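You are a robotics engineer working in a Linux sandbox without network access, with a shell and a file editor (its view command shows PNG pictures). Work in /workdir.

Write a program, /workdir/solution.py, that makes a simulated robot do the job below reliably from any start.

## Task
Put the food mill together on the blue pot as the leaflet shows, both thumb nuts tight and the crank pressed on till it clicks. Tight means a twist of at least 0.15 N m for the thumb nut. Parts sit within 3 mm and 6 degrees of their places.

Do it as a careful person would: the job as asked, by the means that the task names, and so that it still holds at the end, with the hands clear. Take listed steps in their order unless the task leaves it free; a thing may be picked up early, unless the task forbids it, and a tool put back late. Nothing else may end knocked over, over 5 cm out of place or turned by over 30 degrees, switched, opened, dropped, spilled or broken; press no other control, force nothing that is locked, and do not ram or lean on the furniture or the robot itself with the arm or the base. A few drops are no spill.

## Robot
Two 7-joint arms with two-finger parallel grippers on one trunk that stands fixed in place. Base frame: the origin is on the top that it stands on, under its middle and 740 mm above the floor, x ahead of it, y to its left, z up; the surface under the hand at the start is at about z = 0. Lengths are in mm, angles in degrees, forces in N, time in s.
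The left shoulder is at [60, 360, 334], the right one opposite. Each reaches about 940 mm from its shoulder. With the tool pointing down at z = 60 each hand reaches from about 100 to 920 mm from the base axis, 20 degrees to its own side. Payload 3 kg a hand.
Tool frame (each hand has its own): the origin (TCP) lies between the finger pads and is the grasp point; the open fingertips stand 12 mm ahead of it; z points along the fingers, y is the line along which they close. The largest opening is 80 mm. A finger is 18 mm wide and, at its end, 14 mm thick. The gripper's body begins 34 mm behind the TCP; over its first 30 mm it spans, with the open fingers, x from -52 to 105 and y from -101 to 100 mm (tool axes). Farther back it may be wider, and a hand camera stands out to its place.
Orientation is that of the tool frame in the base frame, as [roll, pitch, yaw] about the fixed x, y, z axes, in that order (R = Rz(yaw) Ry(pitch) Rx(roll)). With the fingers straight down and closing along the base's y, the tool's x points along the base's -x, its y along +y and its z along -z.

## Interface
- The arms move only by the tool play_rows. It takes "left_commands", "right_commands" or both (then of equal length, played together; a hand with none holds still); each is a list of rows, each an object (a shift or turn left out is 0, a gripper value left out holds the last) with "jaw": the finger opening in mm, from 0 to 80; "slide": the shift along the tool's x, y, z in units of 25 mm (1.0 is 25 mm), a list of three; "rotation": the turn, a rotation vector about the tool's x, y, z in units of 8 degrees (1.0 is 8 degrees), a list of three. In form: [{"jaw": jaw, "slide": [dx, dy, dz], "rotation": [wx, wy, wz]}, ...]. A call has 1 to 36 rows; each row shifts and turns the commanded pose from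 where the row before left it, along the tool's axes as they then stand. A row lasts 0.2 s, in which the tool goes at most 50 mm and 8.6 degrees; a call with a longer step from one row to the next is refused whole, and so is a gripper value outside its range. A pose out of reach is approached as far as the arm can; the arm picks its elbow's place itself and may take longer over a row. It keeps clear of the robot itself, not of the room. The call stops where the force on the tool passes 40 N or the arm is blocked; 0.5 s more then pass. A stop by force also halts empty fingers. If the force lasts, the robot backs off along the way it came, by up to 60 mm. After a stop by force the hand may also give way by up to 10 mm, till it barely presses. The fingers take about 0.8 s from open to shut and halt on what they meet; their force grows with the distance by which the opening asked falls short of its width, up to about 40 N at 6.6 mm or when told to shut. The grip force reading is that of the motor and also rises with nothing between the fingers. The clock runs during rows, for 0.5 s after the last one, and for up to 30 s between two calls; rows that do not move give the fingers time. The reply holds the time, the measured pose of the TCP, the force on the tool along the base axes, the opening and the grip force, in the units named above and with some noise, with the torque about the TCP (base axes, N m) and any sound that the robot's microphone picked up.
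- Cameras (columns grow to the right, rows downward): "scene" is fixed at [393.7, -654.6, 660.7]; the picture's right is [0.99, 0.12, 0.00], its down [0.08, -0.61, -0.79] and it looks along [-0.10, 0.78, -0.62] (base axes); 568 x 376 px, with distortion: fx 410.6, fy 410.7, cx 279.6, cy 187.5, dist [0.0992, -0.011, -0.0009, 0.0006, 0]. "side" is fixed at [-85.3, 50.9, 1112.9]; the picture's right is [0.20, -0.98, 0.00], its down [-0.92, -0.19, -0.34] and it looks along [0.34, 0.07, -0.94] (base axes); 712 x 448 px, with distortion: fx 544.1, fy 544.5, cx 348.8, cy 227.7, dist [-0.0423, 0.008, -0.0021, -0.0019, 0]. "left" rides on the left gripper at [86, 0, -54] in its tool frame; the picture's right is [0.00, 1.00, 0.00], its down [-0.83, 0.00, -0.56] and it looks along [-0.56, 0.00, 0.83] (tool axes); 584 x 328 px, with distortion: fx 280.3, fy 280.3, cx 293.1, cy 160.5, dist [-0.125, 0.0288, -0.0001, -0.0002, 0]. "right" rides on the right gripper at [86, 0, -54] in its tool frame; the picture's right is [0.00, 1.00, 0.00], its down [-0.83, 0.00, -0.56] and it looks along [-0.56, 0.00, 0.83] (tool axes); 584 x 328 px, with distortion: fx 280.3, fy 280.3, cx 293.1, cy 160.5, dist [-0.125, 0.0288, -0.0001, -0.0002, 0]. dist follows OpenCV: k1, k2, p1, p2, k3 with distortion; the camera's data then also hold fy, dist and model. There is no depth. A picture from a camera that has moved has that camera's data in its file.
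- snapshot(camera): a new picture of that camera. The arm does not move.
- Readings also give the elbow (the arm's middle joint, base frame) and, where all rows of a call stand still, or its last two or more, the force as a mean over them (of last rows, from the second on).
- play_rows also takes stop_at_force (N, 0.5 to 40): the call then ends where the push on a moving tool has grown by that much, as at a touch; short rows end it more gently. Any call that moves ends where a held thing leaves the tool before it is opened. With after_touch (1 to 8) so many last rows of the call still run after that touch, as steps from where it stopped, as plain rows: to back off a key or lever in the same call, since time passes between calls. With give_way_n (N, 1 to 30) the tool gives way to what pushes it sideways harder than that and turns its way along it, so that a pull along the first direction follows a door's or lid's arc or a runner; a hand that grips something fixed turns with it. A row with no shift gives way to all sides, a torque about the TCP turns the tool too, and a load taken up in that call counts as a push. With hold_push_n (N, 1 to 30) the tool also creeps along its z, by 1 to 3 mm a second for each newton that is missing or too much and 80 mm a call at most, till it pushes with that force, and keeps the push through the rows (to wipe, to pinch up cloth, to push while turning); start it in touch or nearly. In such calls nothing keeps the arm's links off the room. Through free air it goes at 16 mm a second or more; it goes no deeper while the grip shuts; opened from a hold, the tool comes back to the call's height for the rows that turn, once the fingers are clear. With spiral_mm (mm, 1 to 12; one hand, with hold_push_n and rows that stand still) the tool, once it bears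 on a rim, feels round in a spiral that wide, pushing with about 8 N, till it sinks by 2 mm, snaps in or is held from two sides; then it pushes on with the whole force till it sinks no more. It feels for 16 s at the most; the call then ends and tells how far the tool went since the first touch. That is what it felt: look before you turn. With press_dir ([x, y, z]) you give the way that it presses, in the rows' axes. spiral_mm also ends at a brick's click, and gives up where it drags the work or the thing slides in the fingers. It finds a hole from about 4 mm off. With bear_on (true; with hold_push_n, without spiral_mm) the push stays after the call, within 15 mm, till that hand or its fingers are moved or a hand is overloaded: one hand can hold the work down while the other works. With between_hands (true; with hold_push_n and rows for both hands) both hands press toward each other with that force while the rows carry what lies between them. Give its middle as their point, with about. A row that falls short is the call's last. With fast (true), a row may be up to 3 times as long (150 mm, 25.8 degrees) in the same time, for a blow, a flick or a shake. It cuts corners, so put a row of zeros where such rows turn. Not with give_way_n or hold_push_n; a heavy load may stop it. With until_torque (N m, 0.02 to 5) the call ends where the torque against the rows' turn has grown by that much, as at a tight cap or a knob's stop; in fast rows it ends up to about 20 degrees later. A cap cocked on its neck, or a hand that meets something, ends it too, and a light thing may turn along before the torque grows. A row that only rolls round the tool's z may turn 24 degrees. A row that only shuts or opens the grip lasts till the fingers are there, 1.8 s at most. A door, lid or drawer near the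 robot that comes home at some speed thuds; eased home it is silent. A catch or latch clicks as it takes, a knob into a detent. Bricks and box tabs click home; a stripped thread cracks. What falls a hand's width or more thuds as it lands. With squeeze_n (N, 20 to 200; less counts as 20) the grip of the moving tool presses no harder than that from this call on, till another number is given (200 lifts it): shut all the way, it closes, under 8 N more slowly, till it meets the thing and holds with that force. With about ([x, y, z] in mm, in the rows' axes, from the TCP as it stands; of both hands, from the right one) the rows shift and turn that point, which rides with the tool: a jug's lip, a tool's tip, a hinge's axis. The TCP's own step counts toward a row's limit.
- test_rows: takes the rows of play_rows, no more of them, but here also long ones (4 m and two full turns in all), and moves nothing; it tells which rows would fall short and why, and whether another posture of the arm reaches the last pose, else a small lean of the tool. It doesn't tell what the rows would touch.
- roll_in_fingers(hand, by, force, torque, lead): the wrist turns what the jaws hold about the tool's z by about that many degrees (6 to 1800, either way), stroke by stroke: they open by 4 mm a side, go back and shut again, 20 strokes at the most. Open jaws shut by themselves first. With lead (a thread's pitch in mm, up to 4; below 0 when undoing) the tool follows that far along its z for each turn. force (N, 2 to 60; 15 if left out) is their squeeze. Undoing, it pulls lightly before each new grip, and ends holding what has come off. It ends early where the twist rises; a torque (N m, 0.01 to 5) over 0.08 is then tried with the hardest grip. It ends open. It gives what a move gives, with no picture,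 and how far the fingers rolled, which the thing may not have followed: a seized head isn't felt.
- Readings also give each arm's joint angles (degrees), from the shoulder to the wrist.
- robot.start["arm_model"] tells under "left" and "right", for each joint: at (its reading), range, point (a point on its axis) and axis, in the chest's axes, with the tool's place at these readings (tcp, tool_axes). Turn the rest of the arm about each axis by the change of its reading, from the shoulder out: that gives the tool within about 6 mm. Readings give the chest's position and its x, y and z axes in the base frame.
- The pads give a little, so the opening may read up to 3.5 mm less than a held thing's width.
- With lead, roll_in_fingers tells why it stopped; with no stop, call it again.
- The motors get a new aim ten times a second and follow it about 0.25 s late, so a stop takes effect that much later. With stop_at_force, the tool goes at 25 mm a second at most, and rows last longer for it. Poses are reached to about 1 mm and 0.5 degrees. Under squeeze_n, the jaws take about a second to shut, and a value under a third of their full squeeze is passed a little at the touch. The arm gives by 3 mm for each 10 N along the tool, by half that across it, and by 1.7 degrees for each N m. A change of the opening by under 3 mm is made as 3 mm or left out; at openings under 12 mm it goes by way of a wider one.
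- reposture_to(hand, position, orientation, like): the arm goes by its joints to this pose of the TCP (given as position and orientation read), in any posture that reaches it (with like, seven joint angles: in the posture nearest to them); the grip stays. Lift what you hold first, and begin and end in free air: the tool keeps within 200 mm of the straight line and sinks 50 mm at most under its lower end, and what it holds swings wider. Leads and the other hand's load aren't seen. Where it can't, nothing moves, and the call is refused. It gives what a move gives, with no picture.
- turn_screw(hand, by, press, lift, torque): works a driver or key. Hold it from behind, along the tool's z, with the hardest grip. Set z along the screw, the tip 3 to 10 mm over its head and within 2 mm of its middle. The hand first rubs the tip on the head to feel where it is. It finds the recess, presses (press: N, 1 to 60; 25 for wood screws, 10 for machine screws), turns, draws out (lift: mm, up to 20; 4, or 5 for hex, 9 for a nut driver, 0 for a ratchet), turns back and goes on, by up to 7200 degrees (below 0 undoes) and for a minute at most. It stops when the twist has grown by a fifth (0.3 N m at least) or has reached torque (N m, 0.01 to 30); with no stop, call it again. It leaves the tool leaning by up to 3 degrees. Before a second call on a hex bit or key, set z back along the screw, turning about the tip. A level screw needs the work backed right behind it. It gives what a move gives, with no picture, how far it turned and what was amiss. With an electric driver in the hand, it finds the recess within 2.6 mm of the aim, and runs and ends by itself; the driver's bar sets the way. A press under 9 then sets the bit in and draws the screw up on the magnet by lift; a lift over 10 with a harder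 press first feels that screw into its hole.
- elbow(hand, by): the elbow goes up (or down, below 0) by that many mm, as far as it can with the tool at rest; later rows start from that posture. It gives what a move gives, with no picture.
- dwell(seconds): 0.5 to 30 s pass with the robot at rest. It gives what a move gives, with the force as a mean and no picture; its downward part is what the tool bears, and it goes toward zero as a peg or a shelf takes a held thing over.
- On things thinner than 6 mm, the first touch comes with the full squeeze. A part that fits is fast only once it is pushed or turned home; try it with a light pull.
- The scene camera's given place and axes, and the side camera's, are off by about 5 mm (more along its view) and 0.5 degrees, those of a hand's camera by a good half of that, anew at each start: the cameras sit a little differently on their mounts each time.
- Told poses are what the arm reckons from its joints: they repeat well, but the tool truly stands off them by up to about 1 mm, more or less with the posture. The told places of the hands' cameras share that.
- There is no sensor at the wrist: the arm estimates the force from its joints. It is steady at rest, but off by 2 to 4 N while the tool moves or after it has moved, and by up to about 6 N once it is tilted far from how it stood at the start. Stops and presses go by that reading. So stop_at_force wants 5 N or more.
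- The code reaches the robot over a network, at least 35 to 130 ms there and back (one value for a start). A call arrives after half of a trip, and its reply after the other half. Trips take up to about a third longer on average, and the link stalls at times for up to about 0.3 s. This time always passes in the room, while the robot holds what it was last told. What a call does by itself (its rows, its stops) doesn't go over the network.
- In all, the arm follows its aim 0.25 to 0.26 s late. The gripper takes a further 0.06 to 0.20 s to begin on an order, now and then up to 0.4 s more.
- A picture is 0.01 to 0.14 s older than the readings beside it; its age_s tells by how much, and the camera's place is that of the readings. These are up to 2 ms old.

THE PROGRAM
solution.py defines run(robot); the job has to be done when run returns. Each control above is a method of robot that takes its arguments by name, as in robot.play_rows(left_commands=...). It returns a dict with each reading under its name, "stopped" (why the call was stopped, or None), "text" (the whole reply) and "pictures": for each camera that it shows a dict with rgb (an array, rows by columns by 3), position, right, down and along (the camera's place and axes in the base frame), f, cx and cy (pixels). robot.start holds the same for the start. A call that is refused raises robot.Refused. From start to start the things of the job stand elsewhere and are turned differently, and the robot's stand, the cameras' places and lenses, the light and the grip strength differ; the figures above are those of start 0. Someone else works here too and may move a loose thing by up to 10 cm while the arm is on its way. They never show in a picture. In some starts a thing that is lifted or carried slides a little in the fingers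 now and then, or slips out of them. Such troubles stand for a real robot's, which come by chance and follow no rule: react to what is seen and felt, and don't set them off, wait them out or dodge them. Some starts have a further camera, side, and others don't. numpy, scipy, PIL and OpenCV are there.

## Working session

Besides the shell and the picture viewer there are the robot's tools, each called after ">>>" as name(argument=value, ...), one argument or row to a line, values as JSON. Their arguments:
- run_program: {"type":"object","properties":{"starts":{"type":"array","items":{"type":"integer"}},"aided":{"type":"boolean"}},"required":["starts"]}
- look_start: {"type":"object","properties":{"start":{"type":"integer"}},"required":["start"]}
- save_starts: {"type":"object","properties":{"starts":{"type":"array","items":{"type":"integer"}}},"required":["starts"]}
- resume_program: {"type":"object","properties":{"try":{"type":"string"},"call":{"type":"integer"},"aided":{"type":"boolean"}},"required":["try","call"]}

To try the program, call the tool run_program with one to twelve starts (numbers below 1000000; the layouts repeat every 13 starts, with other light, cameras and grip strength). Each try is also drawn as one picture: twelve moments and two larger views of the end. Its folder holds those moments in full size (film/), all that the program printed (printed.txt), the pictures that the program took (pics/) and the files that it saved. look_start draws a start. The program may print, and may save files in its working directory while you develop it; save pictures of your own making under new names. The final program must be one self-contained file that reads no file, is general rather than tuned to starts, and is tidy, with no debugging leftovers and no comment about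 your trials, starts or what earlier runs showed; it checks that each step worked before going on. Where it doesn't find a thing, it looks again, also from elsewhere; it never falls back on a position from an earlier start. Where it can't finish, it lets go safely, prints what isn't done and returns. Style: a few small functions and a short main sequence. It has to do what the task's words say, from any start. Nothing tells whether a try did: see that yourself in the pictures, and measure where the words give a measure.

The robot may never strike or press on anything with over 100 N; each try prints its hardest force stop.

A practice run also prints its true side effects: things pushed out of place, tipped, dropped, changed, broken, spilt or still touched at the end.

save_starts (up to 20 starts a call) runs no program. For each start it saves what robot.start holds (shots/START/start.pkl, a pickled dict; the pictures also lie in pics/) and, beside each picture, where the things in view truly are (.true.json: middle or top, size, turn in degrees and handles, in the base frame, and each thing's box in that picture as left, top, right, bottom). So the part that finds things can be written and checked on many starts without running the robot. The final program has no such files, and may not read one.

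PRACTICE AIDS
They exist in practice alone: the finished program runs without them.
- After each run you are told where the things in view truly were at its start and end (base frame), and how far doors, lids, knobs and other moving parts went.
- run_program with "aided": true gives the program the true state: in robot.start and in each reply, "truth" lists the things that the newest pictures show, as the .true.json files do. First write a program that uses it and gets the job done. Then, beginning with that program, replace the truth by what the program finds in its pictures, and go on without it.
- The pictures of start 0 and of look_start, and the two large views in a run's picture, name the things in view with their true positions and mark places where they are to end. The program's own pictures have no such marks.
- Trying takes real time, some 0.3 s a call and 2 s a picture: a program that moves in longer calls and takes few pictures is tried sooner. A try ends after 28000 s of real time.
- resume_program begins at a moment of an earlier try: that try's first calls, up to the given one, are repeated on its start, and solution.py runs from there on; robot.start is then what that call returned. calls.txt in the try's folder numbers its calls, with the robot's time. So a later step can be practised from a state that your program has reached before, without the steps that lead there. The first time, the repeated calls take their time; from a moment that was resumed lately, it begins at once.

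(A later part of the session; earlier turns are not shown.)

View /workdir/v/m.png

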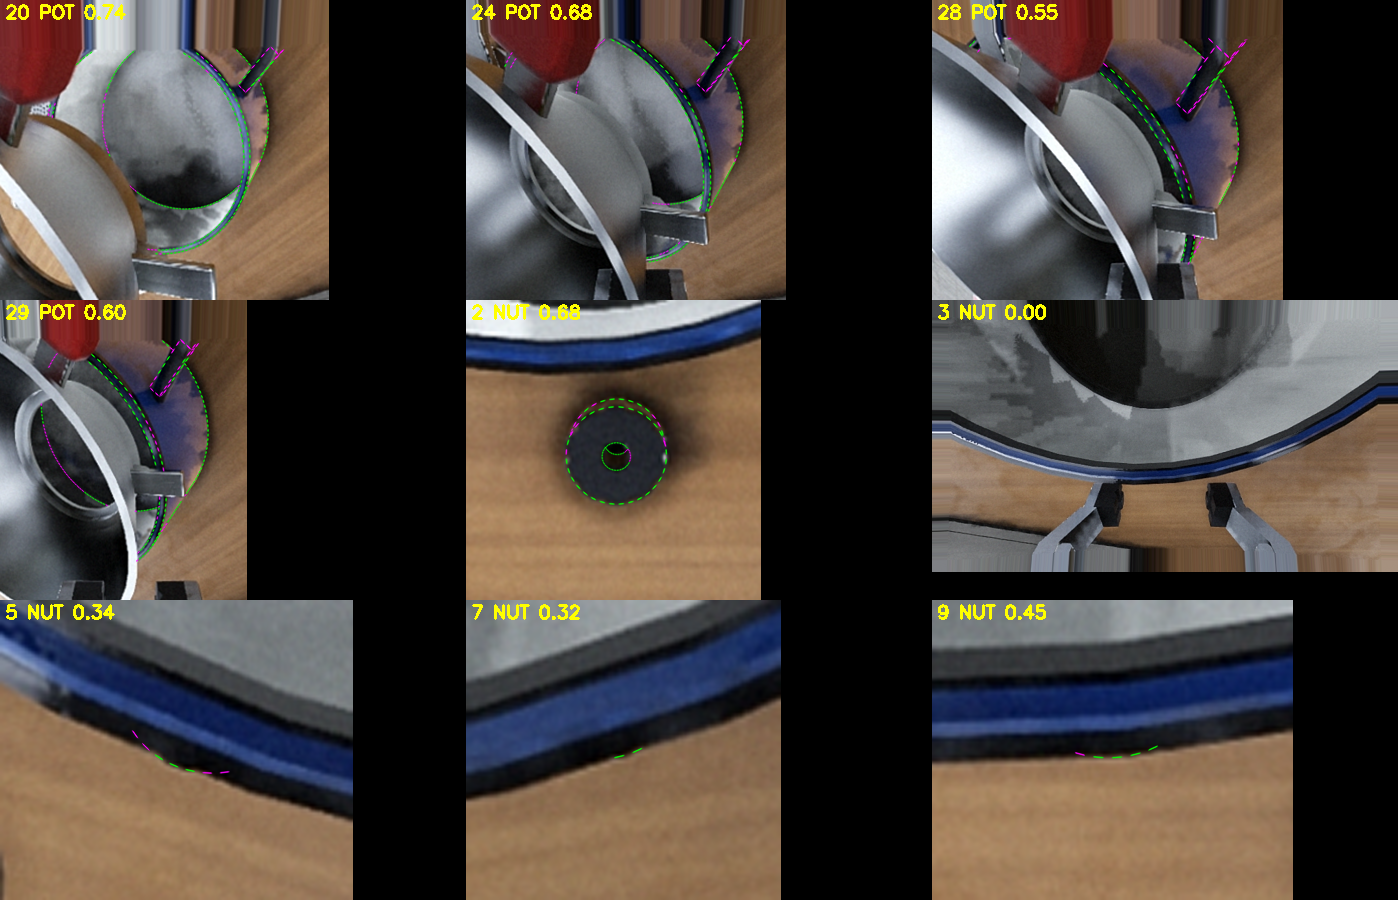

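```bash
cd /workdir && cat src/d_search.py src/e_arm.py
```

```text
# ---------------------------------------------------------------- searching the table

CELL, LEVEL, CORNER, CELLS = 4.0, 8.0, np.array([-200.0, -1000.0]), (340, 500)


def colours(view):
    """How far each pixel has a colour, judged against the wooden top; "any" is all but wood."""
    tones = np.log(view.rgb.clip(0) + 8)
    wooden = (-np.diff(tones) > (0.08, 0.15)).all(-1) & (view.valid > 0)
    tones -= np.median(tones[wooden], 0) if wooden.mean() > 0.03 else np.log([180, 143, 96])
    light, cold, red = tones.mean(-1), tones[..., 2] - tones[..., 0], tones[..., 0] - tones[..., 1]
    pale, blue, dark = ramp(cold, 0.2, 0.45), ramp(cold, 0.85, 1.2), ramp(-light, 0.3, 0.7)
    return {"any": np.max([pale, ramp(-light, 0.55, 1.0), ramp(abs(red), 0.25, 0.45)], 0), "blue": blue,
            "red": ramp(red, 0.4, 0.7), "dark": dark * pale, "grey": pale * (1 - blue) * (1 - dark)}


def uncovered(view, bodies):
    """The pixels that none of the bodies cover."""
    mask = view.valid.copy()
    for shape, pose in [*bodies, *view.in_front]:
        faces = apply(pose, shape.faces)
        ahead = (apply(inverse(view.pose), faces)[..., 2] > 20).all(1)
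        for face in view.project(faces[ahead]).round().astype(np.int32):
            cv2.fillConvexPoly(mask, face, 0)
    return cv2.erode(mask, np.ones((7, 7), np.uint8))


def cells_to_pixels(view, height):
    plane = [[0, CELL, CORNER[0]], [CELL, 0, CORNER[1]], [0, 0, height], [0, 0, 1]]
    return LENS @ inverse(view.pose)[:3] @ plane


def evidence(views, colour, bodies, table, top):
    """For each cell over the table: how much it shows as not wood, and in the colour."""
    sums = np.zeros((int(top / LEVEL + 1.5), *CELLS, 3), np.float32)
    for view in views:
        cues = colours(view)
        backed = cv2.warpPerspective(table.astype(np.uint8), cells_to_pixels(view, 0), CANVAS)
        image = np.dstack([cues["any"], cues[colour], backed]).astype(np.float32)
        image *= (backed * uncovered(view, bodies))[..., None]
        for level, layer in enumerate(sums):
            layer += cv2.warpPerspective(image, cells_to_pixels(view, level * LEVEL), CELLS[::-1],
                                         flags=cv2.INTER_LINEAR | cv2.WARP_INVERSE_MAP)
    return (sums[..., :2] + (0.1, 0)) / (sums[..., 2:] + 0.3)


def table_top(views):
    """The cells of the wooden top."""
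    wood = (evidence(views, "any", [], np.ones(CELLS), 0)[0, ..., 0] < 0.2).astype(np.uint8)
    patches = ndimage.label(cv2.morphologyEx(wood, cv2.MORPH_OPEN, np.ones((7, 7))))[0]
    largest = np.bincount(patches[patches > 0], minlength=2).argmax()
    hull = cv2.convexHull(np.argwhere(patches.T == largest).astype(np.int32))
    return cv2.fillConvexPoly(np.zeros(CELLS, np.uint8), hull, 1) > 0


def probes(shape, rest):
    """Points of a resting shape, points of its colour, and points of bare table round it."""
    ground = np.mgrid[-240:240:4, -240:240:4, 0:1].reshape(3, -1).T
    shadow = cKDTree(apply(rest, shape.points) * (1, 1, 0))
    bare = sample([ground[abs(shadow.query(ground, distance_upper_bound=20)[0] - 12) < 4]])
    groups = apply(rest, shape.samples), apply(rest, shape.painted), bare
    return [group[group[:, 2] < 140] for group in groups]


def cells_of(points):
    cells = ((points[..., :2] - CORNER) / CELL).round().astype(int)
    return tuple(np.moveaxis(np.clip(cells, 0, np.subtract(CELLS, 1)), -1, 0))


def guesses(shape, views, bodies, table):
    """Places of a shape on the table with their ratings by colour, the likeliest first."""
    groups = [probes(shape, rest) for rest in shape.rests]
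    cubes = evidence(views, shape.colour, bodies, table, np.vstack(sum(groups, []))[:, 2].max())
    free = table & (ndimage.maximum_filter(cubes[..., 0].max(0), 7) > 0.4)
    for other, pose in bodies:
        points = apply(pose, other.points)
        free[cells_of(points[points[:, 2] < 30])] = False
    cells, strides = np.argwhere(free), np.array([CELLS[1], 1, np.prod(CELLS)])
    origins, solid, coloured = cells @ strides[:2], cubes[..., 0] ** 2, cubes[..., 1].copy()
    ratings, poses = [], []
    for rest, group in zip(shape.rests, groups):
        for turn in frame(yaw=np.arange(0, 360 // shape.symmetry if tilt(rest) < 1 else 360, 6)):
            steps = [(apply(turn, g) / (CELL, CELL, LEVEL)).round() @ strides for g in group]
            body, painted, bare = (
                cube.take(origins + step.astype(int)[:, None], mode="clip").mean(0)
                for cube, step in zip((solid, coloured, solid), steps))
            best = np.argsort(bare - body - painted / 2)[:200]
            ratings.append((body + painted / 2 - bare)[best] - 0.1 * (tilt(rest) > 1))
            poses.append(frame(*(CORNER + CELL * cells[best]).T) @ turn @ rest)
    ratings, poses = np.concatenate(ratings), np.concatenate(poses)
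    while len(ratings):
        best = poses[ratings.argmax()]
        yield ratings.max(), best
        distances, angles = gap(best, poses)
        near = (distances < 20) & (np.linalg.norm((poses - best)[:, 2, :3], axis=1) < 0.1)
        ratings, poses = (ratings - 0.08 * near)[~near | (angles > 20)], poses[~near | (angles > 20)]


def search(shape, views, bodies, table, last):
    """Where a shape rests on the table, among the known bodies; None if it isn't seen."""
    found, hints = [], [] if last is None else [(0.7, levelled(last, shape.rests))]
    for rating, pose in [*hints, *itertools.islice(guesses(shape, views, bodies, table), 12)]:
        middle = apply(pose, shape.points).mean(0, keepdims=True)
        clear = [v for v in views if (v.shows(middle) & ~v.hidden(middle, bodies + v.in_front))]
        clear.sort(key=lambda view: np.linalg.norm(view.pose[:3, 3] - middle))
        pose, score = fit(shape, pose, clear[:4], bodies, (3, 3, 1, 0.5, 0.5, 3))
        found.append((score + rating / 2, score, pose))
        if len(found) >= 4 and max(item[1] for item in found) > 0.7:
            break
    merit, score, pose = max(found, key=lambda item: item[0], default=(0, 0, None))
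    if merit < 0.75 or score < 0.45:
        return None
    alike = pose @ frame(yaw=np.arange(0, 360, 360 / shape.symmetry))
    return pose if last is None else alike[gap(alike, last)[1].argmin()]


# ---------------------------------------------------------------- arms

def balls(x0, x1, y0, y1, z0, z1, radius):
    """Balls (x, y, z, radius) that fill a box."""
    axes = [np.unique(np.linspace(low + radius, high - radius, int((high - low) / radius / 1.5) + 1))
            for low, high in ((x0, x1), (y0, y1), (z0, z1))]
    return np.stack(np.meshgrid(*axes, radius), -1).reshape(-1, 4)


FINGER_BALLS = np.vstack([balls(-9, 9, 0, 15, -6, 12, 5), balls(-10, 10, 8, 28, -34, -6, 8)])
HAND_BALLS = np.vstack([
    balls(-20, 20, -103, 103, -48, -34, 7), balls(-20, 20, -103, 103, -112, -38, 20),
    balls(-53, -25, -17, 17, -82, -44, 10), balls(76, 110, -14, 14, -82, -48, 10),
    balls(20, 84, -10, 10, -96, -68, 10), balls(-20, 20, -94, 94, -152, -112, 20),
    balls(-52, 52, -52, 52, -260, -100, 52)])


def keep_out(side):
    """Points round an arm's foot and round the other, stowed arm, which it isn't let near."""
    foot = lathe((0, 0), (100, 0), (100, 110), (72, 150), (72, 400), (0, 400))
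    bulge = lathe((0, -152), (50, -132), (72, -80), (72, 80), (50, 132), (0, 152))
    other = foot, apply(frame(z=334, yaw=-26 * side, pitch=90), bulge), rod(72, 400, 720)
    solids = [foot + (60, 360 * side, 0), *(solid + (60, -360 * side, 0) for solid in other)]
    return np.vstack([scatter(solid, 10) for solid in solids])


class Arm:
    """One arm: its readings, its kinematics and its camera."""

    def __init__(self, robot, name):
        self.robot, self.name, self.side = robot, name, 1 if name == "left" else -1
        self.load, self.held, self.clicked = None, None, False
        self.read(robot.start)
        model, chest = robot.start["arm_model"][name], robot.start["chest position"]
        self.zero, self.limits = np.array(model["at"]), np.array(model["range"])
        self.pivots, self.axes = np.add(model["point"], chest), unit(np.array(model["axis"]))
        self.tool = frame(*np.add(model["tcp"], chest))
        self.tool[:3, :3] = np.transpose(model["tool_axes"])
        self.foot = self.pivots[0] * (1, 1, 0)
        self.home, self.keep_out = self.station(60, 560, 0), keep_out(self.side)
        self.mount = frame(86, 0, -54, pitch=-34.2) @ frame(yaw=90)

    def read(self, reply):
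        roll, pitch, yaw = reply[self.name + "_orientation"]
        self.pose = frame(*reply[self.name + "_position"], yaw, pitch, roll)
        self.joints = np.array(reply[self.name + "_joint angles"])
        self.opening = reply[self.name + "_opening"]
        self.torque = reply[self.name + "_ft_torque"][2]
        self.clicked |= "snap" in str(reply.get("heard"))

    # -- moving

    def rows(self, poses):
        steps = untwist(inverse(np.array([self.pose, *poses[:-1]])) @ poses)
        return [{"slide": (s[:3] / 25).tolist(), "rotation": (s[3:] / 8).tolist()} for s in steps]

    def play(self, rows, **options):
        """Play the rows; returns why they were stopped, if they were."""
        reply = self.robot.play_rows(**{self.name + "_commands": rows}, **options)
        self.read(reply)
        if self.load and (self.opening < 0.8 or "left the tool" in str(reply["stopped"])):
            dropped, self.load = self.load, None
            dropped.put(None)
            raise Setback(f"the {dropped.name} slipped out of the fingers")
        return reply["stopped"]

    def follow(self, poses, exactly=True):
        for first in range(0, len(poses), 24):
            lead = line(self.pose, poses[first], 45, 8.5)
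            stopped = self.play(self.rows([*lead, *poses[first + 1:first + 24]]))
            if stopped:
                raise Setback(f"the {self.name} arm was stopped: {stopped}")
        if exactly and np.greater(gap(self.pose, poses[-1]), (5, 3)).any():
            raise Setback(f"the {self.name} arm fell short")

    def move(self, goal, step=20):
        self.follow(line(self.pose, goal, step))

    def settle(self, goal):
        """Move, then take out what friction leaves of the error."""
        for _ in range(3):
            self.move(goal, 10)
            if np.hypot(*(goal - self.pose)[:2, 3]) < 0.3:
                break

    def feel(self, goal, step=2, force=6):
        """Move slowly toward the goal; returns whether a touch ended the move."""
        poses = line(self.pose, goal, step)
        return any(self.play(self.rows(poses[first:first + 36]), stop_at_force=force)
                   for first in range(0, len(poses), 36))

    def jaws(self, opening):
        if opening > 0:
            self.load = None
        self.play([{"jaw": min(opening, 80)}] * 2)

    def reposture(self, goal, joints):
        angles = Rotation.from_matrix(goal[:3, :3]).as_euler("xyz", True)
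        self.read(self.robot.reposture_to(hand=self.name, position=goal[:3, 3].tolist(),
                                          orientation=angles.tolist(), like=joints.tolist()))
        if gap(self.pose, goal)[0] > 5:
            raise Setback(f"the {self.name} arm was stopped overhead")

    def swing(self, goal):
        """Go by the joints from one overhead pose to that near the goal, with the elbow up."""
        count = int(abs(self.polar(goal) - self.polar(self.pose))[0] / 70) + 1
        for tool, joints in zip(*self.overhead(self.sweep(self.pose, goal, count))):
            self.reposture(tool, joints)

    def stow(self):
        """Go from overhead to the side, with the shoulder's bulge turned from the work."""
        self.swing(self.home)
        self.reposture(self.home, np.array([-130, 0, 70, 110, 0, 70, 0]))

    @property
    def stowed(self):
        return gap(self.pose, self.home)[0] < 10

    # -- seeing

    def snap(self):
        return self.robot.snapshot(camera=self.name)["pictures"][self.name]

    def look(self):
        fingers = self.pose @ frame(yaw=[0, 180]) @ frame(y=self.opening / 2)
        return View(self.snap(), self.pose @ self.mount, [(FINGER, pose) for pose in fingers])

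    def calibrate(self, pictures):
        """Find the camera's true mount from the open fingers, which stay put in its pictures."""
        blend = dict(pictures[0], rgb=np.mean([picture["rgb"] for picture in pictures], 0))
        seen, score = fit(OPEN_JAWS, np.eye(4), [View(blend, self.mount)], [],
                          (2, 2, 3.5, 0.2, 0.2, 0.2), self.mount)
        if score > 0.45:
            self.mount = inverse(seen) @ self.mount

    # -- kinematics

    def station(self, outward, distance, lean, spin=0):
        """A tool pose high over the table, at a bearing to the arm's own side."""
        values = np.broadcast_arrays(outward * self.side, distance, 380, spin * self.side, lean, 0)
        return self.unpolar(np.stack(values, -1))

    def polar(self, tool):
        """Bearing, distance and height from the arm's foot; the tool's spin, lean and roll."""
        offset = tool[..., :3, 3] - self.foot
        angles = Rotation.from_matrix((tool @ DOWN)[..., :3, :3]).as_euler("ZYX", True)
        spin = wrap(angles[..., 0] - bearing(offset) + 45 * self.side) - 45 * self.side
        return np.stack([bearing(offset), np.hypot(*offset.T[:2]), offset[..., 2], spin,
                         *angles.T[1:]], -1)

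    def unpolar(self, values):
        toward, distance, height, spin, lean, roll = np.moveaxis(values, -1, 0)
        return (frame(*self.foot, toward) @ frame(distance, 0, height, spin, lean, roll)) @ DOWN

    def sweep(self, start, end, count=None):
        """Poses that swing round the arm's foot from start (left out) to end."""
        a, b = self.polar(start), self.polar(end)
        if count is None:
            span = abs(b - a)
            way = np.linalg.norm([np.radians(span[0]) * max(a[1], b[1]), *span[1:3]])
            count = int(max(way / 35, np.linalg.norm([span[0] + span[3], *span[4:]]) / 7)) + 1
        return self.unpolar(np.linspace(a, b, count + 1)[1:])

    def overhead(self, tools):
        """Poses above everything on the table, near the tool poses, and their joint angles."""
        outward, spin = (self.polar(tools) * self.side).T[[0, 3]]
        outward, spin = np.clip(outward, -65, 70), np.clip(spin, -195, 105)
        joints = np.stack(np.broadcast_arrays(-outward, -19, 0, 132, 0, 67, spin), -1)
        return self.station(outward, 450, 0, spin), joints

    def climb(self):
        """Legs that lead overhead when nothing is known about the way."""
        back = backed(self.pose, 40)
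        high = raised(back, np.clip(380 - back[2, 3], 0, 200))
        return line(self.pose, back, 10), line(back, high, 30), self.sweep(high, self.overhead(high)[0])

    def chain(self, joints):
        """The tool's pose, and the joints' points and axes, for rows of joint angles."""
        link, pivots, axes = np.eye(4), [], []
        for pivot, axis, angle in zip(self.pivots, self.axes, (joints - self.zero).T):
            turn = twist(angle[:, None] * np.r_[0, 0, 0, axis])
            turn[:, :3, 3] = pivot - turn[:, :3, :3] @ pivot
            link = link @ turn
            pivots.append(link[:, :3] @ np.r_[pivot, 1])
            axes.append(link[:, :3, :3] @ axis)
        return link @ self.tool, np.stack(pivots, 1), np.stack(axes, 1)

    def solve(self, joints, goals):
        """The joint angles that the arm comes to on small steps to the goals, one for each row."""
        for _ in range(2):
            tools, pivots, axes = self.chain(joints)
            error = np.c_[(goals - tools)[:, :3, 3] / 300,
                          np.radians(untwist(goals @ inverse(tools))[:, 3:])]
            effect = np.dstack([np.cross(axes, tools[:, None, :3, 3] - pivots) / 300, axes])
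            damped = effect.swapaxes(1, 2) @ effect + 1e-3 * np.eye(6)
            step = (effect @ np.linalg.solve(damped, error[..., None]))[..., 0]
            joints = joints + np.degrees(step).clip(-25, 25)
        return joints

    def hand_balls(self, opening):
        finger = FINGER_BALLS + (0, opening / 2, 0, 0)
        return np.vstack([HAND_BALLS, finger, finger * (1, -1, 1, 1)])

    def posture(self, joints, goals):
        """For each row of joint angles: its strain (infinite if the goal is missed), and
        the centres of balls that stand for the forearm and wrist."""
        tools, pivots, axes = self.chain(joints)
        spare = np.minimum(joints - self.limits[:, 0], self.limits[:, 1] - joints)
        spare[:, 3] = np.minimum(spare[:, 3], joints[:, 3] - 35)
        good = (gap(tools, goals)[0] < 3) & (spare.min(1) > 2)
        forearm = np.linspace(pivots[:, 3], pivots[:, 4], 6, axis=1)
        wrist = pivots[:, 4:5] + axes[:, 5:6] * np.array([[-75], [75]])
        splay = np.cross(unit((pivots[:, 4] - self.foot) * (1, 1, 0)), pivots[:, 3] - self.foot)[:, 2]
        strain = (ramp(spare, 30, 0) ** 2).sum(1) + ramp(abs(splay), 120, 220) ** 2
        return np.where(good, strain, np.inf), np.hstack([forearm, wrist])
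```

```bash
cd /workdir && cat src/f_scene.py src/g_plan.py
```

```text
# ---------------------------------------------------------------- the scene

# A seat lies at `point` of its base, at any of `turns` even turns. The part meets its
# `mate` `mouth` mm above the seat and is let go `drop` mm above it.
Seat = namedtuple("Seat", "base mate point turns mouth drop")
ANY_SIDE, TWO_SIDES = frame(yaw=np.arange(0, 360, 10)), frame(yaw=[0, 180])
SURVEY = [(40, 380, 42), (5, 380, 42), (-30, 380, 42), (-65, 380, 42),
          (-50, 570, 12), (-20, 570, 12), (10, 570, 12), (40, 570, 12)]
ON_TABLE, ON_POT, IN_BOWL = (3, 3, 1, 0.5, 0.5, 3), (2, 2, 1, 0.4, 0.4, 1.5), (1, 1, 0.2, 0.3, 0.3, 4)
# A held thing may sit firm, or have slid, or have swung round the line between the pads.
IN_HAND = (0.7, 0.15, 0.7, 0.5, 2, 1), (2, 0.2, 3, 0.5, 5, 2), (3, 0.2, 4, 0.5, 18, 2)


class Thing:
    """Lies on the table, sits on another thing or rides in a hand (its carrier).

    The jaws hold it, `width` apart, along the y axis of one of the frames in `grips`.
    """

    def __init__(self, name, shape, width=None, grips=(), seat=None):
        self.name, self.shape, self.width, self.grips, self.seat = name, shape, width, grips, seat
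        self.put(None)

    @property
    def pose(self):
        if self.carrier is None:
            return self.local
        return None if self.carrier.pose is None else self.carrier.pose @ self.local

    @property
    def seated(self):
        return isinstance(self.carrier, Thing)

    @property
    def height(self):
        """Of its seat, over the table."""
        return self.seat.point[2] + self.seat.base.height if self.seat else 0

    def put(self, pose, carrier=None):
        self.carrier = carrier
        self.local = pose if carrier is None else inverse(carrier.pose) @ pose

    def places(self):
        """The poses that it may take on its seat."""
        base, turns = self.seat.base.pose, np.arange(0, 360, 360 / self.seat.turns)
        middle = apply(base, np.array([self.seat.point]))[0]
        return frame(*middle, bearing(base[:3, 0]) + turns)


class Scene:
    """The two arms and what is known about the things on the table."""

    def __init__(self, robot):
        self.arms = [Arm(robot, "left"), Arm(robot, "right")]
        self.chance, self.surveys, self.table = np.random.default_rng(0), 0, None
        self.leaflet, self.pot = Thing("leaflet", LEAFLET), Thing("pot", POT)
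        self.bar_rest = Thing("bar rest", BAR_REST)
        walls = frame(yaw=[35, 55, 125, 145, 215, 235, 305, 325]) @ frame(0, 80.7, 65, roll=-26)
        bowl = Thing("bowl", BOWL, 3, [np.concatenate(walls[:, None] @ TWO_SIDES)],
                     Seat(self.pot, None, (0, 0, 60), 2, 35, 0))
        disc = Thing("sieve disc", DISC, 17, [frame(z=23) @ ANY_SIDE],
                     Seat(bowl, None, (0, 0, 3), 12, 19, 19))
        paddle = Thing("paddle", PADDLE, 8, [frame(z=82) @ ANY_SIDE],
                       Seat(bowl, disc, (0, 0, 7), 6, 10, 0))
        spacer = Thing("spacer", SPACER, 17, [frame(z=13) @ ANY_SIDE],
                       Seat(bowl, paddle, (0, 0, 58), 12, 54, 13))
        bar = Thing("cross bar", BAR, 24, [frame(z=12) @ TWO_SIDES],
                    Seat(bowl, paddle, (0, 0, 75), 2, 37, 0))
        nuts = [Thing("thumb nut", NUT, 25, [frame(z=z) @ ANY_SIDE for z in (14, 19)],
                      Seat(bowl, None, (x, 0, 89), 12, 6, 0)) for x in (98, -98)]
        crank = Thing("crank", CRANK, 19, [frame(z=18) @ ANY_SIDE, frame(58.3, 0, 27) @ ANY_SIDE],
                      Seat(bowl, paddle, (0, 0, 101), 2, 11, 0))
        self.bowl, self.disc, self.paddle, self.spacer = bowl, disc, paddle, spacer
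        self.bar, self.nuts, self.crank = bar, nuts, crank
        self.things = [self.leaflet, self.pot, bowl, disc, bar, crank, paddle, *nuts, spacer]

    def bodies(self, without=None):
        things = [t for t in [*self.things, self.bar_rest] if t is not without and t.pose is not None]
        return [(STAND, np.eye(4))] + [(thing.shape, thing.pose) for thing in things]

    def points(self, without):
        return np.vstack([apply(pose, shape.points) for shape, pose in self.bodies(without)])

    def obstacles(self, arm, without=None):
        return cKDTree(np.vstack([self.points(without), arm.keep_out]))

    def look_around(self):
        """Pictures of the table from both hands, from new viewpoints each time."""
        views = []
        for arm in self.arms:
            shots = []
            arm.swing(arm.home)
            for station in SURVEY:
                aside = self.chance.uniform(-1, 1, 3) * (12, 20, 8) * (self.surveys > 0)
                arm.follow(arm.sweep(arm.pose, arm.station(*station + aside)))
                shots.append((arm.snap(), arm.pose))
            arm.follow(arm.sweep(arm.pose, arm.overhead(arm.home)[0]))
            arm.stow()
            if not self.surveys:
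                arm.calibrate([picture for picture, _ in shots])
            views += [View(picture, tool @ arm.mount, [(OPEN_JAWS, tool)]) for picture, tool in shots]
        self.surveys += 1
        return views

    def survey(self):
        """Find all loose things anew, looking up to three times."""
        views, loose = [], {thing: thing.pose for thing in self.things if not thing.seated}
        for _ in range(3):
            views += self.look_around()
            self.table = table_top(views)
            for thing in loose:
                thing.put(None)
            for thing, last in loose.items():
                shape = FULL_POT if thing is self.pot and self.bowl.seated else thing.shape
                thing.put(search(shape, views, self.bodies(), self.table, last))
            if all(thing.pose is not None for thing in loose):
                break
        if self.bar.pose is not None and 7 < self.bar.pose[2, 3] < 21:
            self.bar_rest.put(raised(self.bar.pose, -14))

    def track(self, thing, views, spread, needed=True):
        """Update a thing's pose from pictures that may show it where it was."""
        rests = [frame(z=thing.height)] if thing.seated else thing.shape.rests
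        pose, score = fit(thing.shape, levelled(thing.pose, rests), views, self.bodies(thing), spread)
        if score > 0.4:
            thing.put(pose, thing.carrier)
        elif needed:
            raise Setback(f"the {thing.name} isn't where it was")

    def track_load(self, arm, view):
        """Update the pose of the thing in the fingers; returns whether it was made out."""
        part, start = arm.load, arm.pose @ arm.held
        fits = [fit(part.shape, start, [view], self.bodies(part), spread, arm.pose)
                for spread in IN_HAND]
        best = np.argmax([score - 0.05 * i for i, (_, score) in enumerate(fits)])
        pose, score = fits[best]
        if score > 0.3:
            part.put(pose, arm)
            arm.held = part.local if best else arm.held
        return score > 0.3


# ---------------------------------------------------------------- planning

Plan = namedtuple("Plan", "cost arm grip goal")
HOVER, STEEPEST = 195, 64


def crowding(obstacles, centres, radii, margin):
    """How near groups of balls come to the obstacles; infinite within the margin of any."""
    room = obstacles.query(centres, distance_upper_bound=np.max(radii) + 40)[0] - radii
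    hit = (room < margin) | (centres[..., 2] - radii < min(margin, 2))
    return np.where(hit.any(-1), np.inf, np.sqrt((ramp(room, 40, 0) ** 3).sum(-1)))


def effort(arm, tools, joints, body, obstacles, margin):
    """How awkward each tool pose is, with `body` as the balls that ride with the tool."""
    cost, links = arm.posture(joints, tools)
    fine = np.isfinite(cost)
    cost[fine] = (8 * cost[fine] + crowding(obstacles, links[fine], 56, 5)
                  + crowding(obstacles, apply(tools[fine], body[:, :3]), body[:, 3], margin))
    return cost + 6 * abs(tools[:, 2, 0]) - 2 * tools[:, 2, 0]


def ease(arm, stages, opening, obstacles):
    """The cost of coming from overhead through stages of tool poses, a column for each choice."""
    starts, joints = arm.overhead(stages[0])
    for tools in arm.sweep(starts, stages[0], 8):
        joints = arm.solve(joints, tools)
    costs, body = np.zeros(len(joints)), arm.hand_balls(opening)
    for tools in stages:
        joints, fine = arm.solve(arm.solve(joints, tools), tools), np.isfinite(costs)
        if fine.any():
            costs[fine] += effort(arm, tools[fine], joints[fine], body, obstacles, 2)
    return costs / len(stages)


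def route(arm, end, obstacles, most_strain=10):
    """Three legs (up, across, down) that bring the tool and its load to a pose."""
    body, options = arm.hand_balls(arm.opening), []
    if arm.load:
        points = apply(arm.load.local, thinned(arm.load.shape.points, 10))
        body = np.vstack([body, np.c_[points, np.full(len(points), 4)]])
    for up, down in itertools.product((0, 50, 110, 180, 270), repeat=2):
        a, b = raised(arm.pose, up), raised(end, down)
        if max(a[2, 3] * (up > 0), b[2, 3] * (down > 0)) < 500:
            across = arm.sweep(a, b)
            tightness = crowding(obstacles, apply(across, body[:, :3]), body[:, 3], 8)
            legs = [line(arm.pose, a, 30)] * (up > 0) + [across] + [line(b, end, 30)] * (down > 0)
            options.append(((up + down) / 30 + tightness.sum(), legs))
    for cost, legs in sorted(options, key=lambda option: option[0]):
        tools, joints = np.concatenate(legs), [arm.joints[None]]
        for tool in tools:
            joints.append(arm.solve(joints[-1], tool[None]))
        joints = np.vstack(joints[1:])
        cost += effort(arm, tools, joints, body, obstacles, 1).sum()
        if np.isfinite(cost) and arm.posture(joints, tools)[0].max() < most_strain:
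            return legs
    return None


def grip_poses(part, pose):
    """All ways to hold a part that lies so, as tool poses in its frame, and their costs."""
    tools, costs = [], []
    for frames in part.grips:
        poses = pose @ frames @ frame(pitch=np.arange(-180, 180, 7.5)[:, None]) @ DOWN
        poses = poses[(abs(poses[..., 2, 1] - frames[:, 2, 1]) < 0.2) & (poses[..., 2, 2] < -0.45)]
        lowest = poses[:, 2, 3] - abs(poses[:, 2, :3]) @ (9, part.width / 2 + 26, 12)
        short = np.maximum(2.5 - lowest, 0) / -poses[:, 2, 2]
        tools.append(inverse(pose) @ backed(poses, short)[short < 10])
        costs.append(short[short < 10] / 3 + len(costs) / 2)
    return np.concatenate(tools), np.concatenate(costs)


def grips_for(scene, arm, part):
    """The grips by which an arm can take a part, and their costs."""
    if isinstance(part.carrier, Arm):
        return inverse(part.local)[None], np.array([0 if part.carrier is arm else np.inf])
    grips, costs = grip_poses(part, part.pose)
    stages = backed(part.pose @ grips, [[90], [50], [20], [0]])
    return grips, costs + ease(arm, stages, part.width + 24, scene.obstacles(arm))


def plan(scene, part, goals, goal_costs, heights, steepest):
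    """The best arm, grip and goal to take a part and lower it through heights over the goal."""
    best = Plan(np.inf, None, None, None)
    for arm in scene.arms:
        (grips, costs), obstacles = grips_for(scene, arm, part), scene.obstacles(arm, part)
        tools, costs = goals @ grips[:, None], costs[:, None] + goal_costs
        costs += scene.chance.random(costs.shape) * (scene.surveys - 1)
        costs[tilt(tools @ DOWN) > steepest] = np.inf
        order = np.argsort(costs, axis=None)[:4500]
        for first in range(0, len(order), 300):
            grip, goal = np.unravel_index(order[first:first + 300], costs.shape)
            if costs[grip[0], goal[0]] + 1 >= best.cost:
                break
            stages = raised(tools[grip, goal], np.array(heights)[:, None])
            spin = (arm.polar(stages[0]) - arm.polar(part.pose @ grips[grip]))[:, 3]
            sums = costs[grip, goal] + abs(spin) / 150 + ease(arm, stages, part.width + 16, obstacles)
            if sums.min() < best.cost:
                best = Plan(sums.min(), arm, grips[grip[sums.argmin()]], goal[sums.argmin()])
    return best if best.arm else None


def free_spots(scene, part):
    """Clear places on the table that suit both arms, and their costs."""
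    radius = np.linalg.norm(part.shape.points, axis=1).max()
    inner = ndimage.distance_transform_edt(scene.table) * CELL > radius + 40
    spots = CORNER + CELL * 15 * np.argwhere(inner[::15, ::15])
    room = cKDTree(scene.points(part)[:, :2]).query(spots)[0] - radius
    costs = 6 * ramp(room, 130, 30) + np.linalg.norm(spots - part.pose[:2, 3], axis=1) / 200
    for arm in scene.arms:
        costs += 10 * ramp(abs(np.linalg.norm(spots - arm.foot[:2], axis=1) - 540), 80, 280) ** 2
    best = [i for i in np.argsort(costs) if room[i] > 30][:20]
    return frame(*spots[best].T), costs[best]


def righting_costs(scene, part, poses):
    """For each pose of a lying part, the cost of taking it up so that it can be stood upright."""
    grips = grip_poses(part, poses[0])[0]
    grips = grips[(tilt(grips @ DOWN) < STEEPEST) & (grips[:, 2, 0] > 0)]
    if not len(grips):
        return np.full(len(poses), np.inf)
    stages = backed((poses[:, None] @ grips).reshape(-1, 4, 4), [[90], [0]])
    costs = [ease(arm, stages, part.width + 24, scene.obstacles(arm, part)) for arm in scene.arms]
    return np.reshape(costs, (2, len(poses), -1)).min((0, 2))


def plan_shift(scene, part):
    """A plan to set a part down on a free spot, upright if that can be done, and that pose."""
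    spots, spot_costs = free_spots(scene, part)
    turns, lifts = frame(yaw=np.arange(0, 360, 45)), np.array([[0], [3], [8], [14]])
    for rest in part.shape.rests:
        poses = (spots[:, None] @ turns @ rest).reshape(-1, 4, 4)
        costs = np.repeat(spot_costs, len(turns)) + lifts / 2
        if tilt(rest) > 1:
            costs += np.minimum(righting_costs(scene, part, poses), 40)
        goals = raised(poses, lifts).reshape(-1, 4, 4)
        found = plan(scene, part, goals, costs.ravel(), (50, 0), STEEPEST)
        if found:
            return found, goals[found.goal]
    raise Setback(f"no arm can move the {part.name}")


def plan_seating(scene, part):
    seat, places = part.seat, part.places()
    heights = np.linspace(HOVER - places[0, 2, 3], seat.drop, 4)
    return plan(scene, part, places, np.zeros(len(places)), heights, 47)


def plan_stroke(scene, point, opening, longest):
    """The best arm and run of tool poses that point down at a place and turn clockwise."""
    runs = []
    for arm, lean in itertools.product(scene.arms, (0, 15, -15, 30, -30)):
        spins = bearing(point - arm.foot) - 45 * arm.side + np.arange(172, -180, -8)
        tools = raised(frame(*point, spins, lean) @ DOWN, abs(lean) / 10)
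        gains = 20 - ease(arm, raised(tools, [[50], [0]]), opening, scene.obstacles(arm))
        runs += [(gains[first:last].sum(), arm, tools[first:last])
                 for first, last in itertools.combinations(range(len(tools) + 1), 2)
                 if last - first <= longest]
    gain, arm, tools = max(runs, key=lambda run: run[0])
    if gain < 0:
        raise Setback("no arm can work there")
    return arm, tools
```

```bash
cd /workdir && cat src/h_job.py dev/z_debug.py
```

```text
# ---------------------------------------------------------------- handling

NUDGES = [(0, 0), (0, 0), *((r * np.cos(a), r * np.sin(a)) for r in (1.2, 2.4)
                            for a in np.radians([0, 180, 60, 240, 120, 300]))]


def rise(scene, arm):
    """Bring an arm up over everything on the table."""
    above, known = arm.overhead(arm.pose)[0], scene.leaflet.pose is not None
    if gap(arm.pose, above)[0] > 10 and not arm.stowed:
        for leg in known and route(arm, above, scene.obstacles(arm, arm.load)) or arm.climb():
            arm.follow(leg, exactly=False)
        if arm.pose[2, 3] < 330:
            raise Setback(f"the {arm.name} arm can't rise")


def park(scene):
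    for arm in scene.arms:
        if not arm.stowed:
            rise(scene, arm)
            arm.stow()


def travel(scene, arm, goal):
    """Go to a pose: with a load by a low way if there is an easy one, else from overhead."""
    obstacles = scene.obstacles(arm, arm.load)
    legs = arm.load and route(arm, goal, obstacles, 0.3)
    if not legs:
        rise(scene, arm)
        arm.swing(goal)
        legs = route(arm, goal, obstacles)
    if not legs:
        raise Setback(f"there is no free way for the {arm.name} hand")
    for leg in legs:
        arm.follow(leg)


def approach(scene, arm, part, grip):
    """Bring the open hand near a part, looking at it on the way; returns the views."""
    arm.jaws(part.width + 24)
    travel(scene, arm, backed(part.pose @ grip, 90))
    views = [arm.look()]
    scene.track(part, views, ON_TABLE)
    arm.settle(backed(part.pose @ grip, 35))
    views.append(arm.look())
    scene.track(part, views[1:], ON_TABLE)
    scene.track(part, views, ON_TABLE)
    return views


def shut_on(arm, part):
    arm.jaws(0)
    if abs(arm.opening - part.width) > 4:
        raise Setback(f"the fingers missed the {part.name}")


def grasp(arm, part, grip):
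    tool = part.pose @ grip
    arm.feel(tool, 3)
    if gap(arm.pose, tool)[0] > 3 and arm.feel(tool):
        raise Setback(f"the fingers met something beside the {part.name}")
    error = (inverse(arm.pose) @ tool)[:3, 3] * (1, 0, 1)
    shut_on(arm, part)
    arm.load = part
    part.put(arm.pose @ frame(*error) @ inverse(grip), arm)
    arm.held = part.local


def take(scene, arm, part, grip):
    approach(scene, arm, part, grip)
    grasp(arm, part, grip)
    arm.move(backed(arm.pose, 45), 10)


def let_go(arm, carrier=None):
    part = arm.load
    part.put(part.pose, carrier)
    arm.jaws(part.width + 16)
    arm.move(arm.pose @ frame(*arm.pose[2, :3] * (45, 0, 45)), 10)


def shift(scene, part):
    """Set a part down on a free spot, from where it's easier to take."""
    (_, arm, grip, _), goal = plan_shift(scene, part)
    if not arm.load:
        take(scene, arm, part, grip)
    travel(scene, arm, raised(goal, 50) @ inverse(part.local))
    scene.track_load(arm, arm.look())
    arm.feel(raised(goal, -1) @ inverse(part.local))
    let_go(arm)
    part.put(levelled(part.pose, part.shape.rests))
    park(scene)


def recover(scene):
    """Put down what the hands hold, take them away and look at the whole table."""
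    for arm in scene.arms:
        if arm.load:
            shift(scene, arm.load)
        arm.jaws(arm.opening + 12)
    park(scene)
    for arm in scene.arms:
        arm.jaws(80)
    scene.survey()


# ---------------------------------------------------------------- the steps

def aim(part, turn, height):
    """Where a part should be, so high over its seat, to go onto its mate."""
    place, mate = part.places()[turn], part.seat.mate
    if mate:
        level = (place - mate.pose)[2, 3] + part.seat.mouth
        off = (mate.pose @ frame(z=level) - place)[:2, 3]
        place = frame(*off * (0.5 if part.shape is BAR else 1)) @ place
    return raised(place, height)


def sight(scene, arm, part, needed=False):
    """Look at a held part and at what it goes onto."""
    view, seat = arm.look(), part.seat
    if not scene.track_load(arm, view):
        raise Setback(f"the {part.name} has shifted in the fingers")
    scene.track(seat.base, [view], ON_POT if seat.base.seated else ON_TABLE, needed)
    if seat.mate:
        scene.track(seat.mate, [view], IN_BOWL, False)


def insert(scene, arm, part, turn):
    """Lower a held part onto its seat, trying a little to the side where it catches."""
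    seat, hover = part.seat, HOVER - part.places()[turn][2, 3]
    travel(scene, arm, aim(part, turn, hover) @ inverse(part.local))
    sight(scene, arm, part, needed=True)
    for nudge in NUDGES:
        arm.move(aim(part, turn, seat.mouth + 7) @ inverse(part.local), 10)
        sight(scene, arm, part)
        start, end = (frame(*nudge) @ aim(part, turn, height) @ inverse(part.local)
                      for height in (seat.mouth + 3, seat.drop - 1.5))
        arm.settle(start)
        arm.feel(end)
        if (arm.pose - end)[2, 3] < 1.5 + min(seat.mouth / 2, 7):
            sight(scene, arm, part)
            off = part.pose - aim(part, turn, seat.drop)
            if np.hypot(*off[:2, 3]) < 4 and off[2, 3] < min(seat.mouth / 2, 7) and tilt(part.pose) < 5:
                return
    raise Setback(f"the {part.name} won't go onto its seat")


def check_seat(scene, arm, part, turn):
    """Look whether a part that was let go sits where it should."""
    view, place = arm.look(), aim(part, turn, 0)
    part.put(place, part.seat.base)
    scene.track(part.seat.base, [view], ON_POT, False)
    place = aim(part, turn, 0)
    pose, score = fit(part.shape, place, [view], scene.bodies(part), (1, 1, 1.5, 1, 1, 3))
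    if score < 0.25 or gap(pose, place)[0] > 3.5 or tilt(pose) > 5:
        part.put(None)
        raise Setback(f"the {part.name} doesn't sit on its seat")
    part.put(frame(*pose[:2, 3], place[2, 3], bearing(pose[:3, 0])), part.seat.base)


def make_room(scene):
    """Move the parts that would be hard to get at with the bowl on the pot."""
    bowl = scene.bowl
    if any(thing.pose is None for thing in scene.things):
        raise Setback("not all things can be seen")
    for part in scene.things:
        if part.seat and part is not bowl and gap(part.pose, scene.pot.pose)[0] < 220:
            lying = bowl.pose
            bowl.put(bowl.places()[0])
            cost = min(grips_for(scene, arm, part)[1].min() for arm in scene.arms)
            bowl.put(lying)
            if cost > 7:
                shift(scene, part)


def mount(scene, part):
    """Put a part onto its seat, first moving or turning it where no arm can do that at once."""
    if part.pose is None or part.seat.base.pose is None:
        raise Setback(f"the {part.name} or its place can't be seen")
    for dearest in (9, 15, np.inf, np.inf):
        found = plan_seating(scene, part)
        if found and found.cost < dearest:
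            _, arm, grip, turn = found
            take(scene, arm, part, grip)
            insert(scene, arm, part, turn)
            let_go(arm)
            return check_seat(scene, arm, part, turn)
        shift(scene, part)
    raise Setback(f"no arm can bring the {part.name} to its seat")


def turn_nut(arm, nut, degrees):
    """Grip a nut, turn it clockwise along its thread and let go; returns the twist that it took.

    That twist is the fall of the reading as the fingers open, which is free of its drift.
    """
    down = -arm.pose[2, :3]
    row = {"slide": (down * 4 / 360 / 25).tolist(), "rotation": (down * 4 / 8).tolist()}
    shut_on(arm, nut)
    if arm.play([row] * int(degrees / 4), until_torque=0.2):
        arm.play([row])
    twisting = arm.torque
    arm.jaws(36)
    return twisting - arm.torque


def tighten(scene, nut):
    """Screw a nut down, stroke by stroke, till it's tight."""
    arm, stroke = plan_stroke(scene, nut.places()[0][:3, 3] + (0, 0, 9), 36, 28)
    middle, end = stroke[len(stroke) // 2], arm.polar(stroke[-1])[3]
    arm.jaws(36)
    travel(scene, arm, raised(middle, 50))
    scene.track(scene.bowl, [arm.look()], ON_POT)
    stroke[:, :2, 3] = nut.places()[0][:2, 3]
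    arm.feel(middle, 4)
    twists = [0]
    while twists[-1] < 0.22 and sum(twists[-2:]) < 0.36:
        if len(twists) > 120 or sum(twists[-4:]) > 0.45:
            raise Setback("the thumb nut doesn't come tight")
        if arm.polar(arm.pose)[3] - end < 12:
            arm.follow(arm.sweep(arm.pose, stroke[0]))
        most = 12 if twists[-1] > 0.08 else 48
        twists.append(turn_nut(arm, nut, min(arm.polar(arm.pose)[3] - end, most)))
    nut.put(raised(nut.places()[0], -6), scene.bowl)
    arm.follow(arm.sweep(arm.pose, middle))
    arm.move(raised(middle, 50), 10)


def centre_bowl(scene):
    """Slide the bowl back to the middle of the pot if the tightening has walked it off."""
    bowl = scene.bowl
    found = plan(scene, bowl, bowl.pose[None], np.zeros(1), (45, 0), 47)
    for _ in range(3 if found else 0):
        views = approach(scene, found.arm, bowl, found.grip)
        seen = bowl.pose
        scene.track(scene.pot, views, ON_POT)
        bowl.put(seen, scene.pot)
        place = min(bowl.places(), key=lambda place: gap(place, seen)[1])
        if np.hypot(*(place - seen)[:2, 3]) < 1.2 and gap(place, seen)[1] < 2.5:
            break
        grasp(found.arm, bowl, found.grip)
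        slid = frame(*place[:2, 3], seen[2, 3], bearing(place[:3, 0]) - bearing(seen[:3, 0]))
        found.arm.feel(slid @ frame(*-seen[:3, 3]) @ found.arm.pose, 1)
        let_go(found.arm, scene.pot)


def press_crank(scene):
    """Press on the crank's hub with the shut fingers, harder each time, till it clicks."""
    arm, (tool,) = plan_stroke(scene, scene.crank.pose[:3, 3] + (0, 0, 40), 0, 1)
    if any(arm.clicked for arm in scene.arms):
        return
    travel(scene, arm, raised(tool, 50))
    scene.track(scene.bowl, [arm.look()], ON_POT)
    arm.jaws(0)
    tool[:2, 3] = scene.crank.pose[:2, 3] - 12 * tool[:2, 2]
    for force in (15, 25, 35, 40):
        arm.settle(tool)
        arm.feel(raised(tool, -30), 1.5, force)
        arm.move(raised(tool, 10), 10)
        if arm.clicked:
            return
    raise Setback("the crank doesn't click")


def attempt(scene, step, *arguments):
    """Do a step, starting afresh after each setback; returns whether it was done."""
    for tries in range(8):
        try:
            if tries or not scene.surveys:
                recover(scene)
            park(scene)
            step(scene, *arguments)
            return True
        except (Setback, scene.arms[0].robot.Refused) as setback:
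            print("Setback:", setback)
    return False


def run(robot):
    scene = Scene(robot)
    steps = [("make room round the pot", make_room)]
    steps += [(f"put on the {part.name}", mount, part)
             for part in (scene.bowl, scene.disc, scene.paddle, scene.spacer, scene.bar)]
    for nut in scene.nuts:
        steps += [("put on a thumb nut", mount, nut), ("tighten it", tighten, nut)]
    steps += [("centre the bowl", centre_bowl), ("put on the crank", mount, scene.crank),
              ("press it home", press_crank)]
    while steps and attempt(scene, *steps[0][1:]):
        steps.pop(0)
    attempt(scene, park)
    print("Not done: " + ", ".join(step[0] for step in steps) if steps else "The mill is together.")
# ---- development only
import pickle, time
LOG=[]; TRUTH={}
np.set_printoptions(precision=1,suppress=True,linewidth=200)
SHAPES={id(v):k for k,v in list(globals().items()) if isinstance(v,Shape)}
class Spy:
    def __init__(s,robot): s.r=robot; s.start=robot.start; s.Refused=robot.Refused; s.n=0; s.t=0; s.truth=[]; s.last=robot.start
    def __getattr__(s,k):
        def call(**a):
            s.n+=1; r=getattr(s.r,k)(**a); s.t=r.get('t',s.t)
            if 'left_position' in r: s.last=r
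            if r.get('truth'): s.truth=r['truth']
            if r.get('stopped') and 'until_torque' not in a: say('  stop:',k,str(r['stopped'])[:90])
            if r.get('heard'): say('  heard',r['heard'])
            return r
        return call
LOGF=open('log.txt','w'); _print=print
def say(*a): _print(f'[{SPY.n} {SPY.t:.0f}s]',*a,file=LOGF,flush=True)
def print(*a): say(*a); _print(SPY.n,*[str(x)[:110] for x in a])
def desc(arm,T): p=arm.polar(T); return f'(r{p[1]:.0f} z{p[2]:.0f} s{p[3]:.0f} l{p[4]:.0f})'
_View=View
class View(_View):
    def __init__(s,picture,pose,in_front=()):
        _View.__init__(s,picture,pose,in_front); s.k=len(PICS)
        PICS.append(dict(pic={k:(cv2.imencode('.png',v)[1] if k=='rgb' and v.dtype==np.uint8 else v) for k,v in picture.items()},pose=pose,front=[(SHAPES[id(a)],b) for a,b in in_front],call=SPY.n,truth=SPY.truth))
PICS=[]
_fit=fit; QUIET=[0]
def fit(shape,pose,views,others,spread,pivot=None):
    p,sc=_fit(shape,pose,views,others,spread,pivot)
    if not QUIET[0]:
        LOG.append(dict(shape=SHAPES[id(shape)],prior=pose,pose=p,score=sc,views=[v.k for v in views],others=[(SHAPES[id(a)],b) for a,b in others],spread=spread,pivot=pivot,call=SPY.n))
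        d=untwist(p@inverse(pose))[3:]
        say(f'    fit#{len(LOG)-1} {SHAPES[id(shape)]}{"*" if pivot is not None else ""} {sc:.2f} d',(p-pose)[:3,3],d,'at',p[:3,3],f'tilt {tilt(p):.1f}')
    return p,sc
_search=search
def search(shape,*a):
    QUIET[0]=1; p=_search(shape,*a); QUIET[0]=0
    say('  search',SHAPES[id(shape)],None if p is None else f'{p[:3,3]} yaw {bearing(p[:3,0]):.0f} tilt {tilt(p):.0f}'); return p
_plan=plan
def plan(scene,part,goals,*a):
    p=_plan(scene,part,goals,*a)
    say('plan',part.name,'seat' if len(goals)<20 else 'shift',None if p is None else f'{p.cost:.1f} {p.arm.name} {desc(p.arm,part.pose@p.grip)} -> {desc(p.arm,goals[p.goal]@p.grip)}'); return p
_feel=Arm.feel
def feel(s,goal,step=2,force=6):
    r=_feel(s,goal,step,force); say('  feel',r,'left',(goal-s.pose)[:3,3],'F',SPY.last[s.name+'_contact_force']); return r
Arm.feel=feel
_jaws=Arm.jaws
def jaws(s,o):
    _jaws(s,o)
    if o==0 and STEP[0]!='tighten': say('  shut',s.opening)
Arm.jaws=jaws
_turn_nut=turn_nut
def turn_nut(arm,nut,deg):
    n=SPY.n; s=arm.polar(arm.pose)[3]; r=_turn_nut(arm,nut,deg)
    if SPY.n-n>3 or abs(r)>0.06: say(f'  turn {s-arm.polar(arm.pose)[3]:.0f}/{deg:.0f} twist {r:.2f} rest {arm.torque}',SPY.n-n,truth_of('thumb nut','mill bowl','enamel pot'))
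    return r
def truth_of(*names): return [(x['name'][-4:],*x['centre'],x.get('yaw')) for n in names for x in SPY.truth if x['name']==n and (x['centre'][2]>30)]
_attempt=attempt
def attempt(scene,step,*a):
    STEP[0]=step.__name__; STEP[1]+=1
    if RESUME and STEP[1]<RESUME['step']: return True
    if RESUME and STEP[1]==RESUME['step']: load_scene(scene,RESUME)
    say('STEP',STEP[1],step.__name__,*[x.name for x in a],truth_of('mill bowl','enamel pot'))
    pickle.dump(save_scene(scene),open(f'scene_{SPY.n}.pkl','wb'))
    return _attempt(scene,step,*a)
STEP=['',0]; RESUME=None
def save_scene(sc):
    ts=[*sc.things,sc.bar_rest]
    return dict(step=STEP[1],call=SPY.n,things=[(t.local,None if t.carrier is None else ts.index(t.carrier)) for t in ts],table=sc.table,surveys=sc.surveys,mounts=[a.mount for a in sc.arms],start={k:v for k,v in SPY.start.items() if k in('arm_model','chest position')})
def load_scene(sc,d):
    ts=[*sc.things,sc.bar_rest]
    for t,(l,c) in zip(ts,d['things']): t.local,t.carrier=l,None if c is None else ts[c]
    sc.table,sc.surveys=d['table'],d['surveys']
    for a,m in zip(sc.arms,d['mounts']): a.mount=m
_run=run
def run(robot):
    global SPY
    SPY=Spy(robot); t0=time.time()
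    if RESUME: SPY.start={**RESUME['start'],**robot.start}
    try: _run(SPY)
    finally:
        print('END real',round(time.time()-t0),'cpu',round(time.process_time()))
        pickle.dump(dict(fits=LOG,pics=PICS),open('log.pkl','wb'))
_follow=Arm.follow
def follow(s,poses,**k):
    j0=s.joints; p0=s.pose
    try: _follow(s,poses,**k)
    except Setback as e:
        if 'fell short' in str(e):
            say('  SHORT from',p0[:3,3],j0,'to',poses[-1][:3,3],'n',len(poses),'at',s.pose[:3,3],s.joints,gap(s.pose,poses[-1]))
            print(SPY.last['text'][-400:]); print(SPY.test_rows(**{s.name+'_commands':s.rows(line(s.pose,poses[-1],20)[:36])})['text'])
        raise
Arm.follow=follow
_recover=recover; RECOVERS=[0]; MAXREC=4
class Quit(Exception): pass
def recover(scene):
    RECOVERS[0]+=1
    if RECOVERS[0]>MAXREC: raise Quit()
    _recover(scene)
_run2=run
def run(robot):
    try: _run2(robot)
    except Quit: print('QUIT (debug limit)')
```

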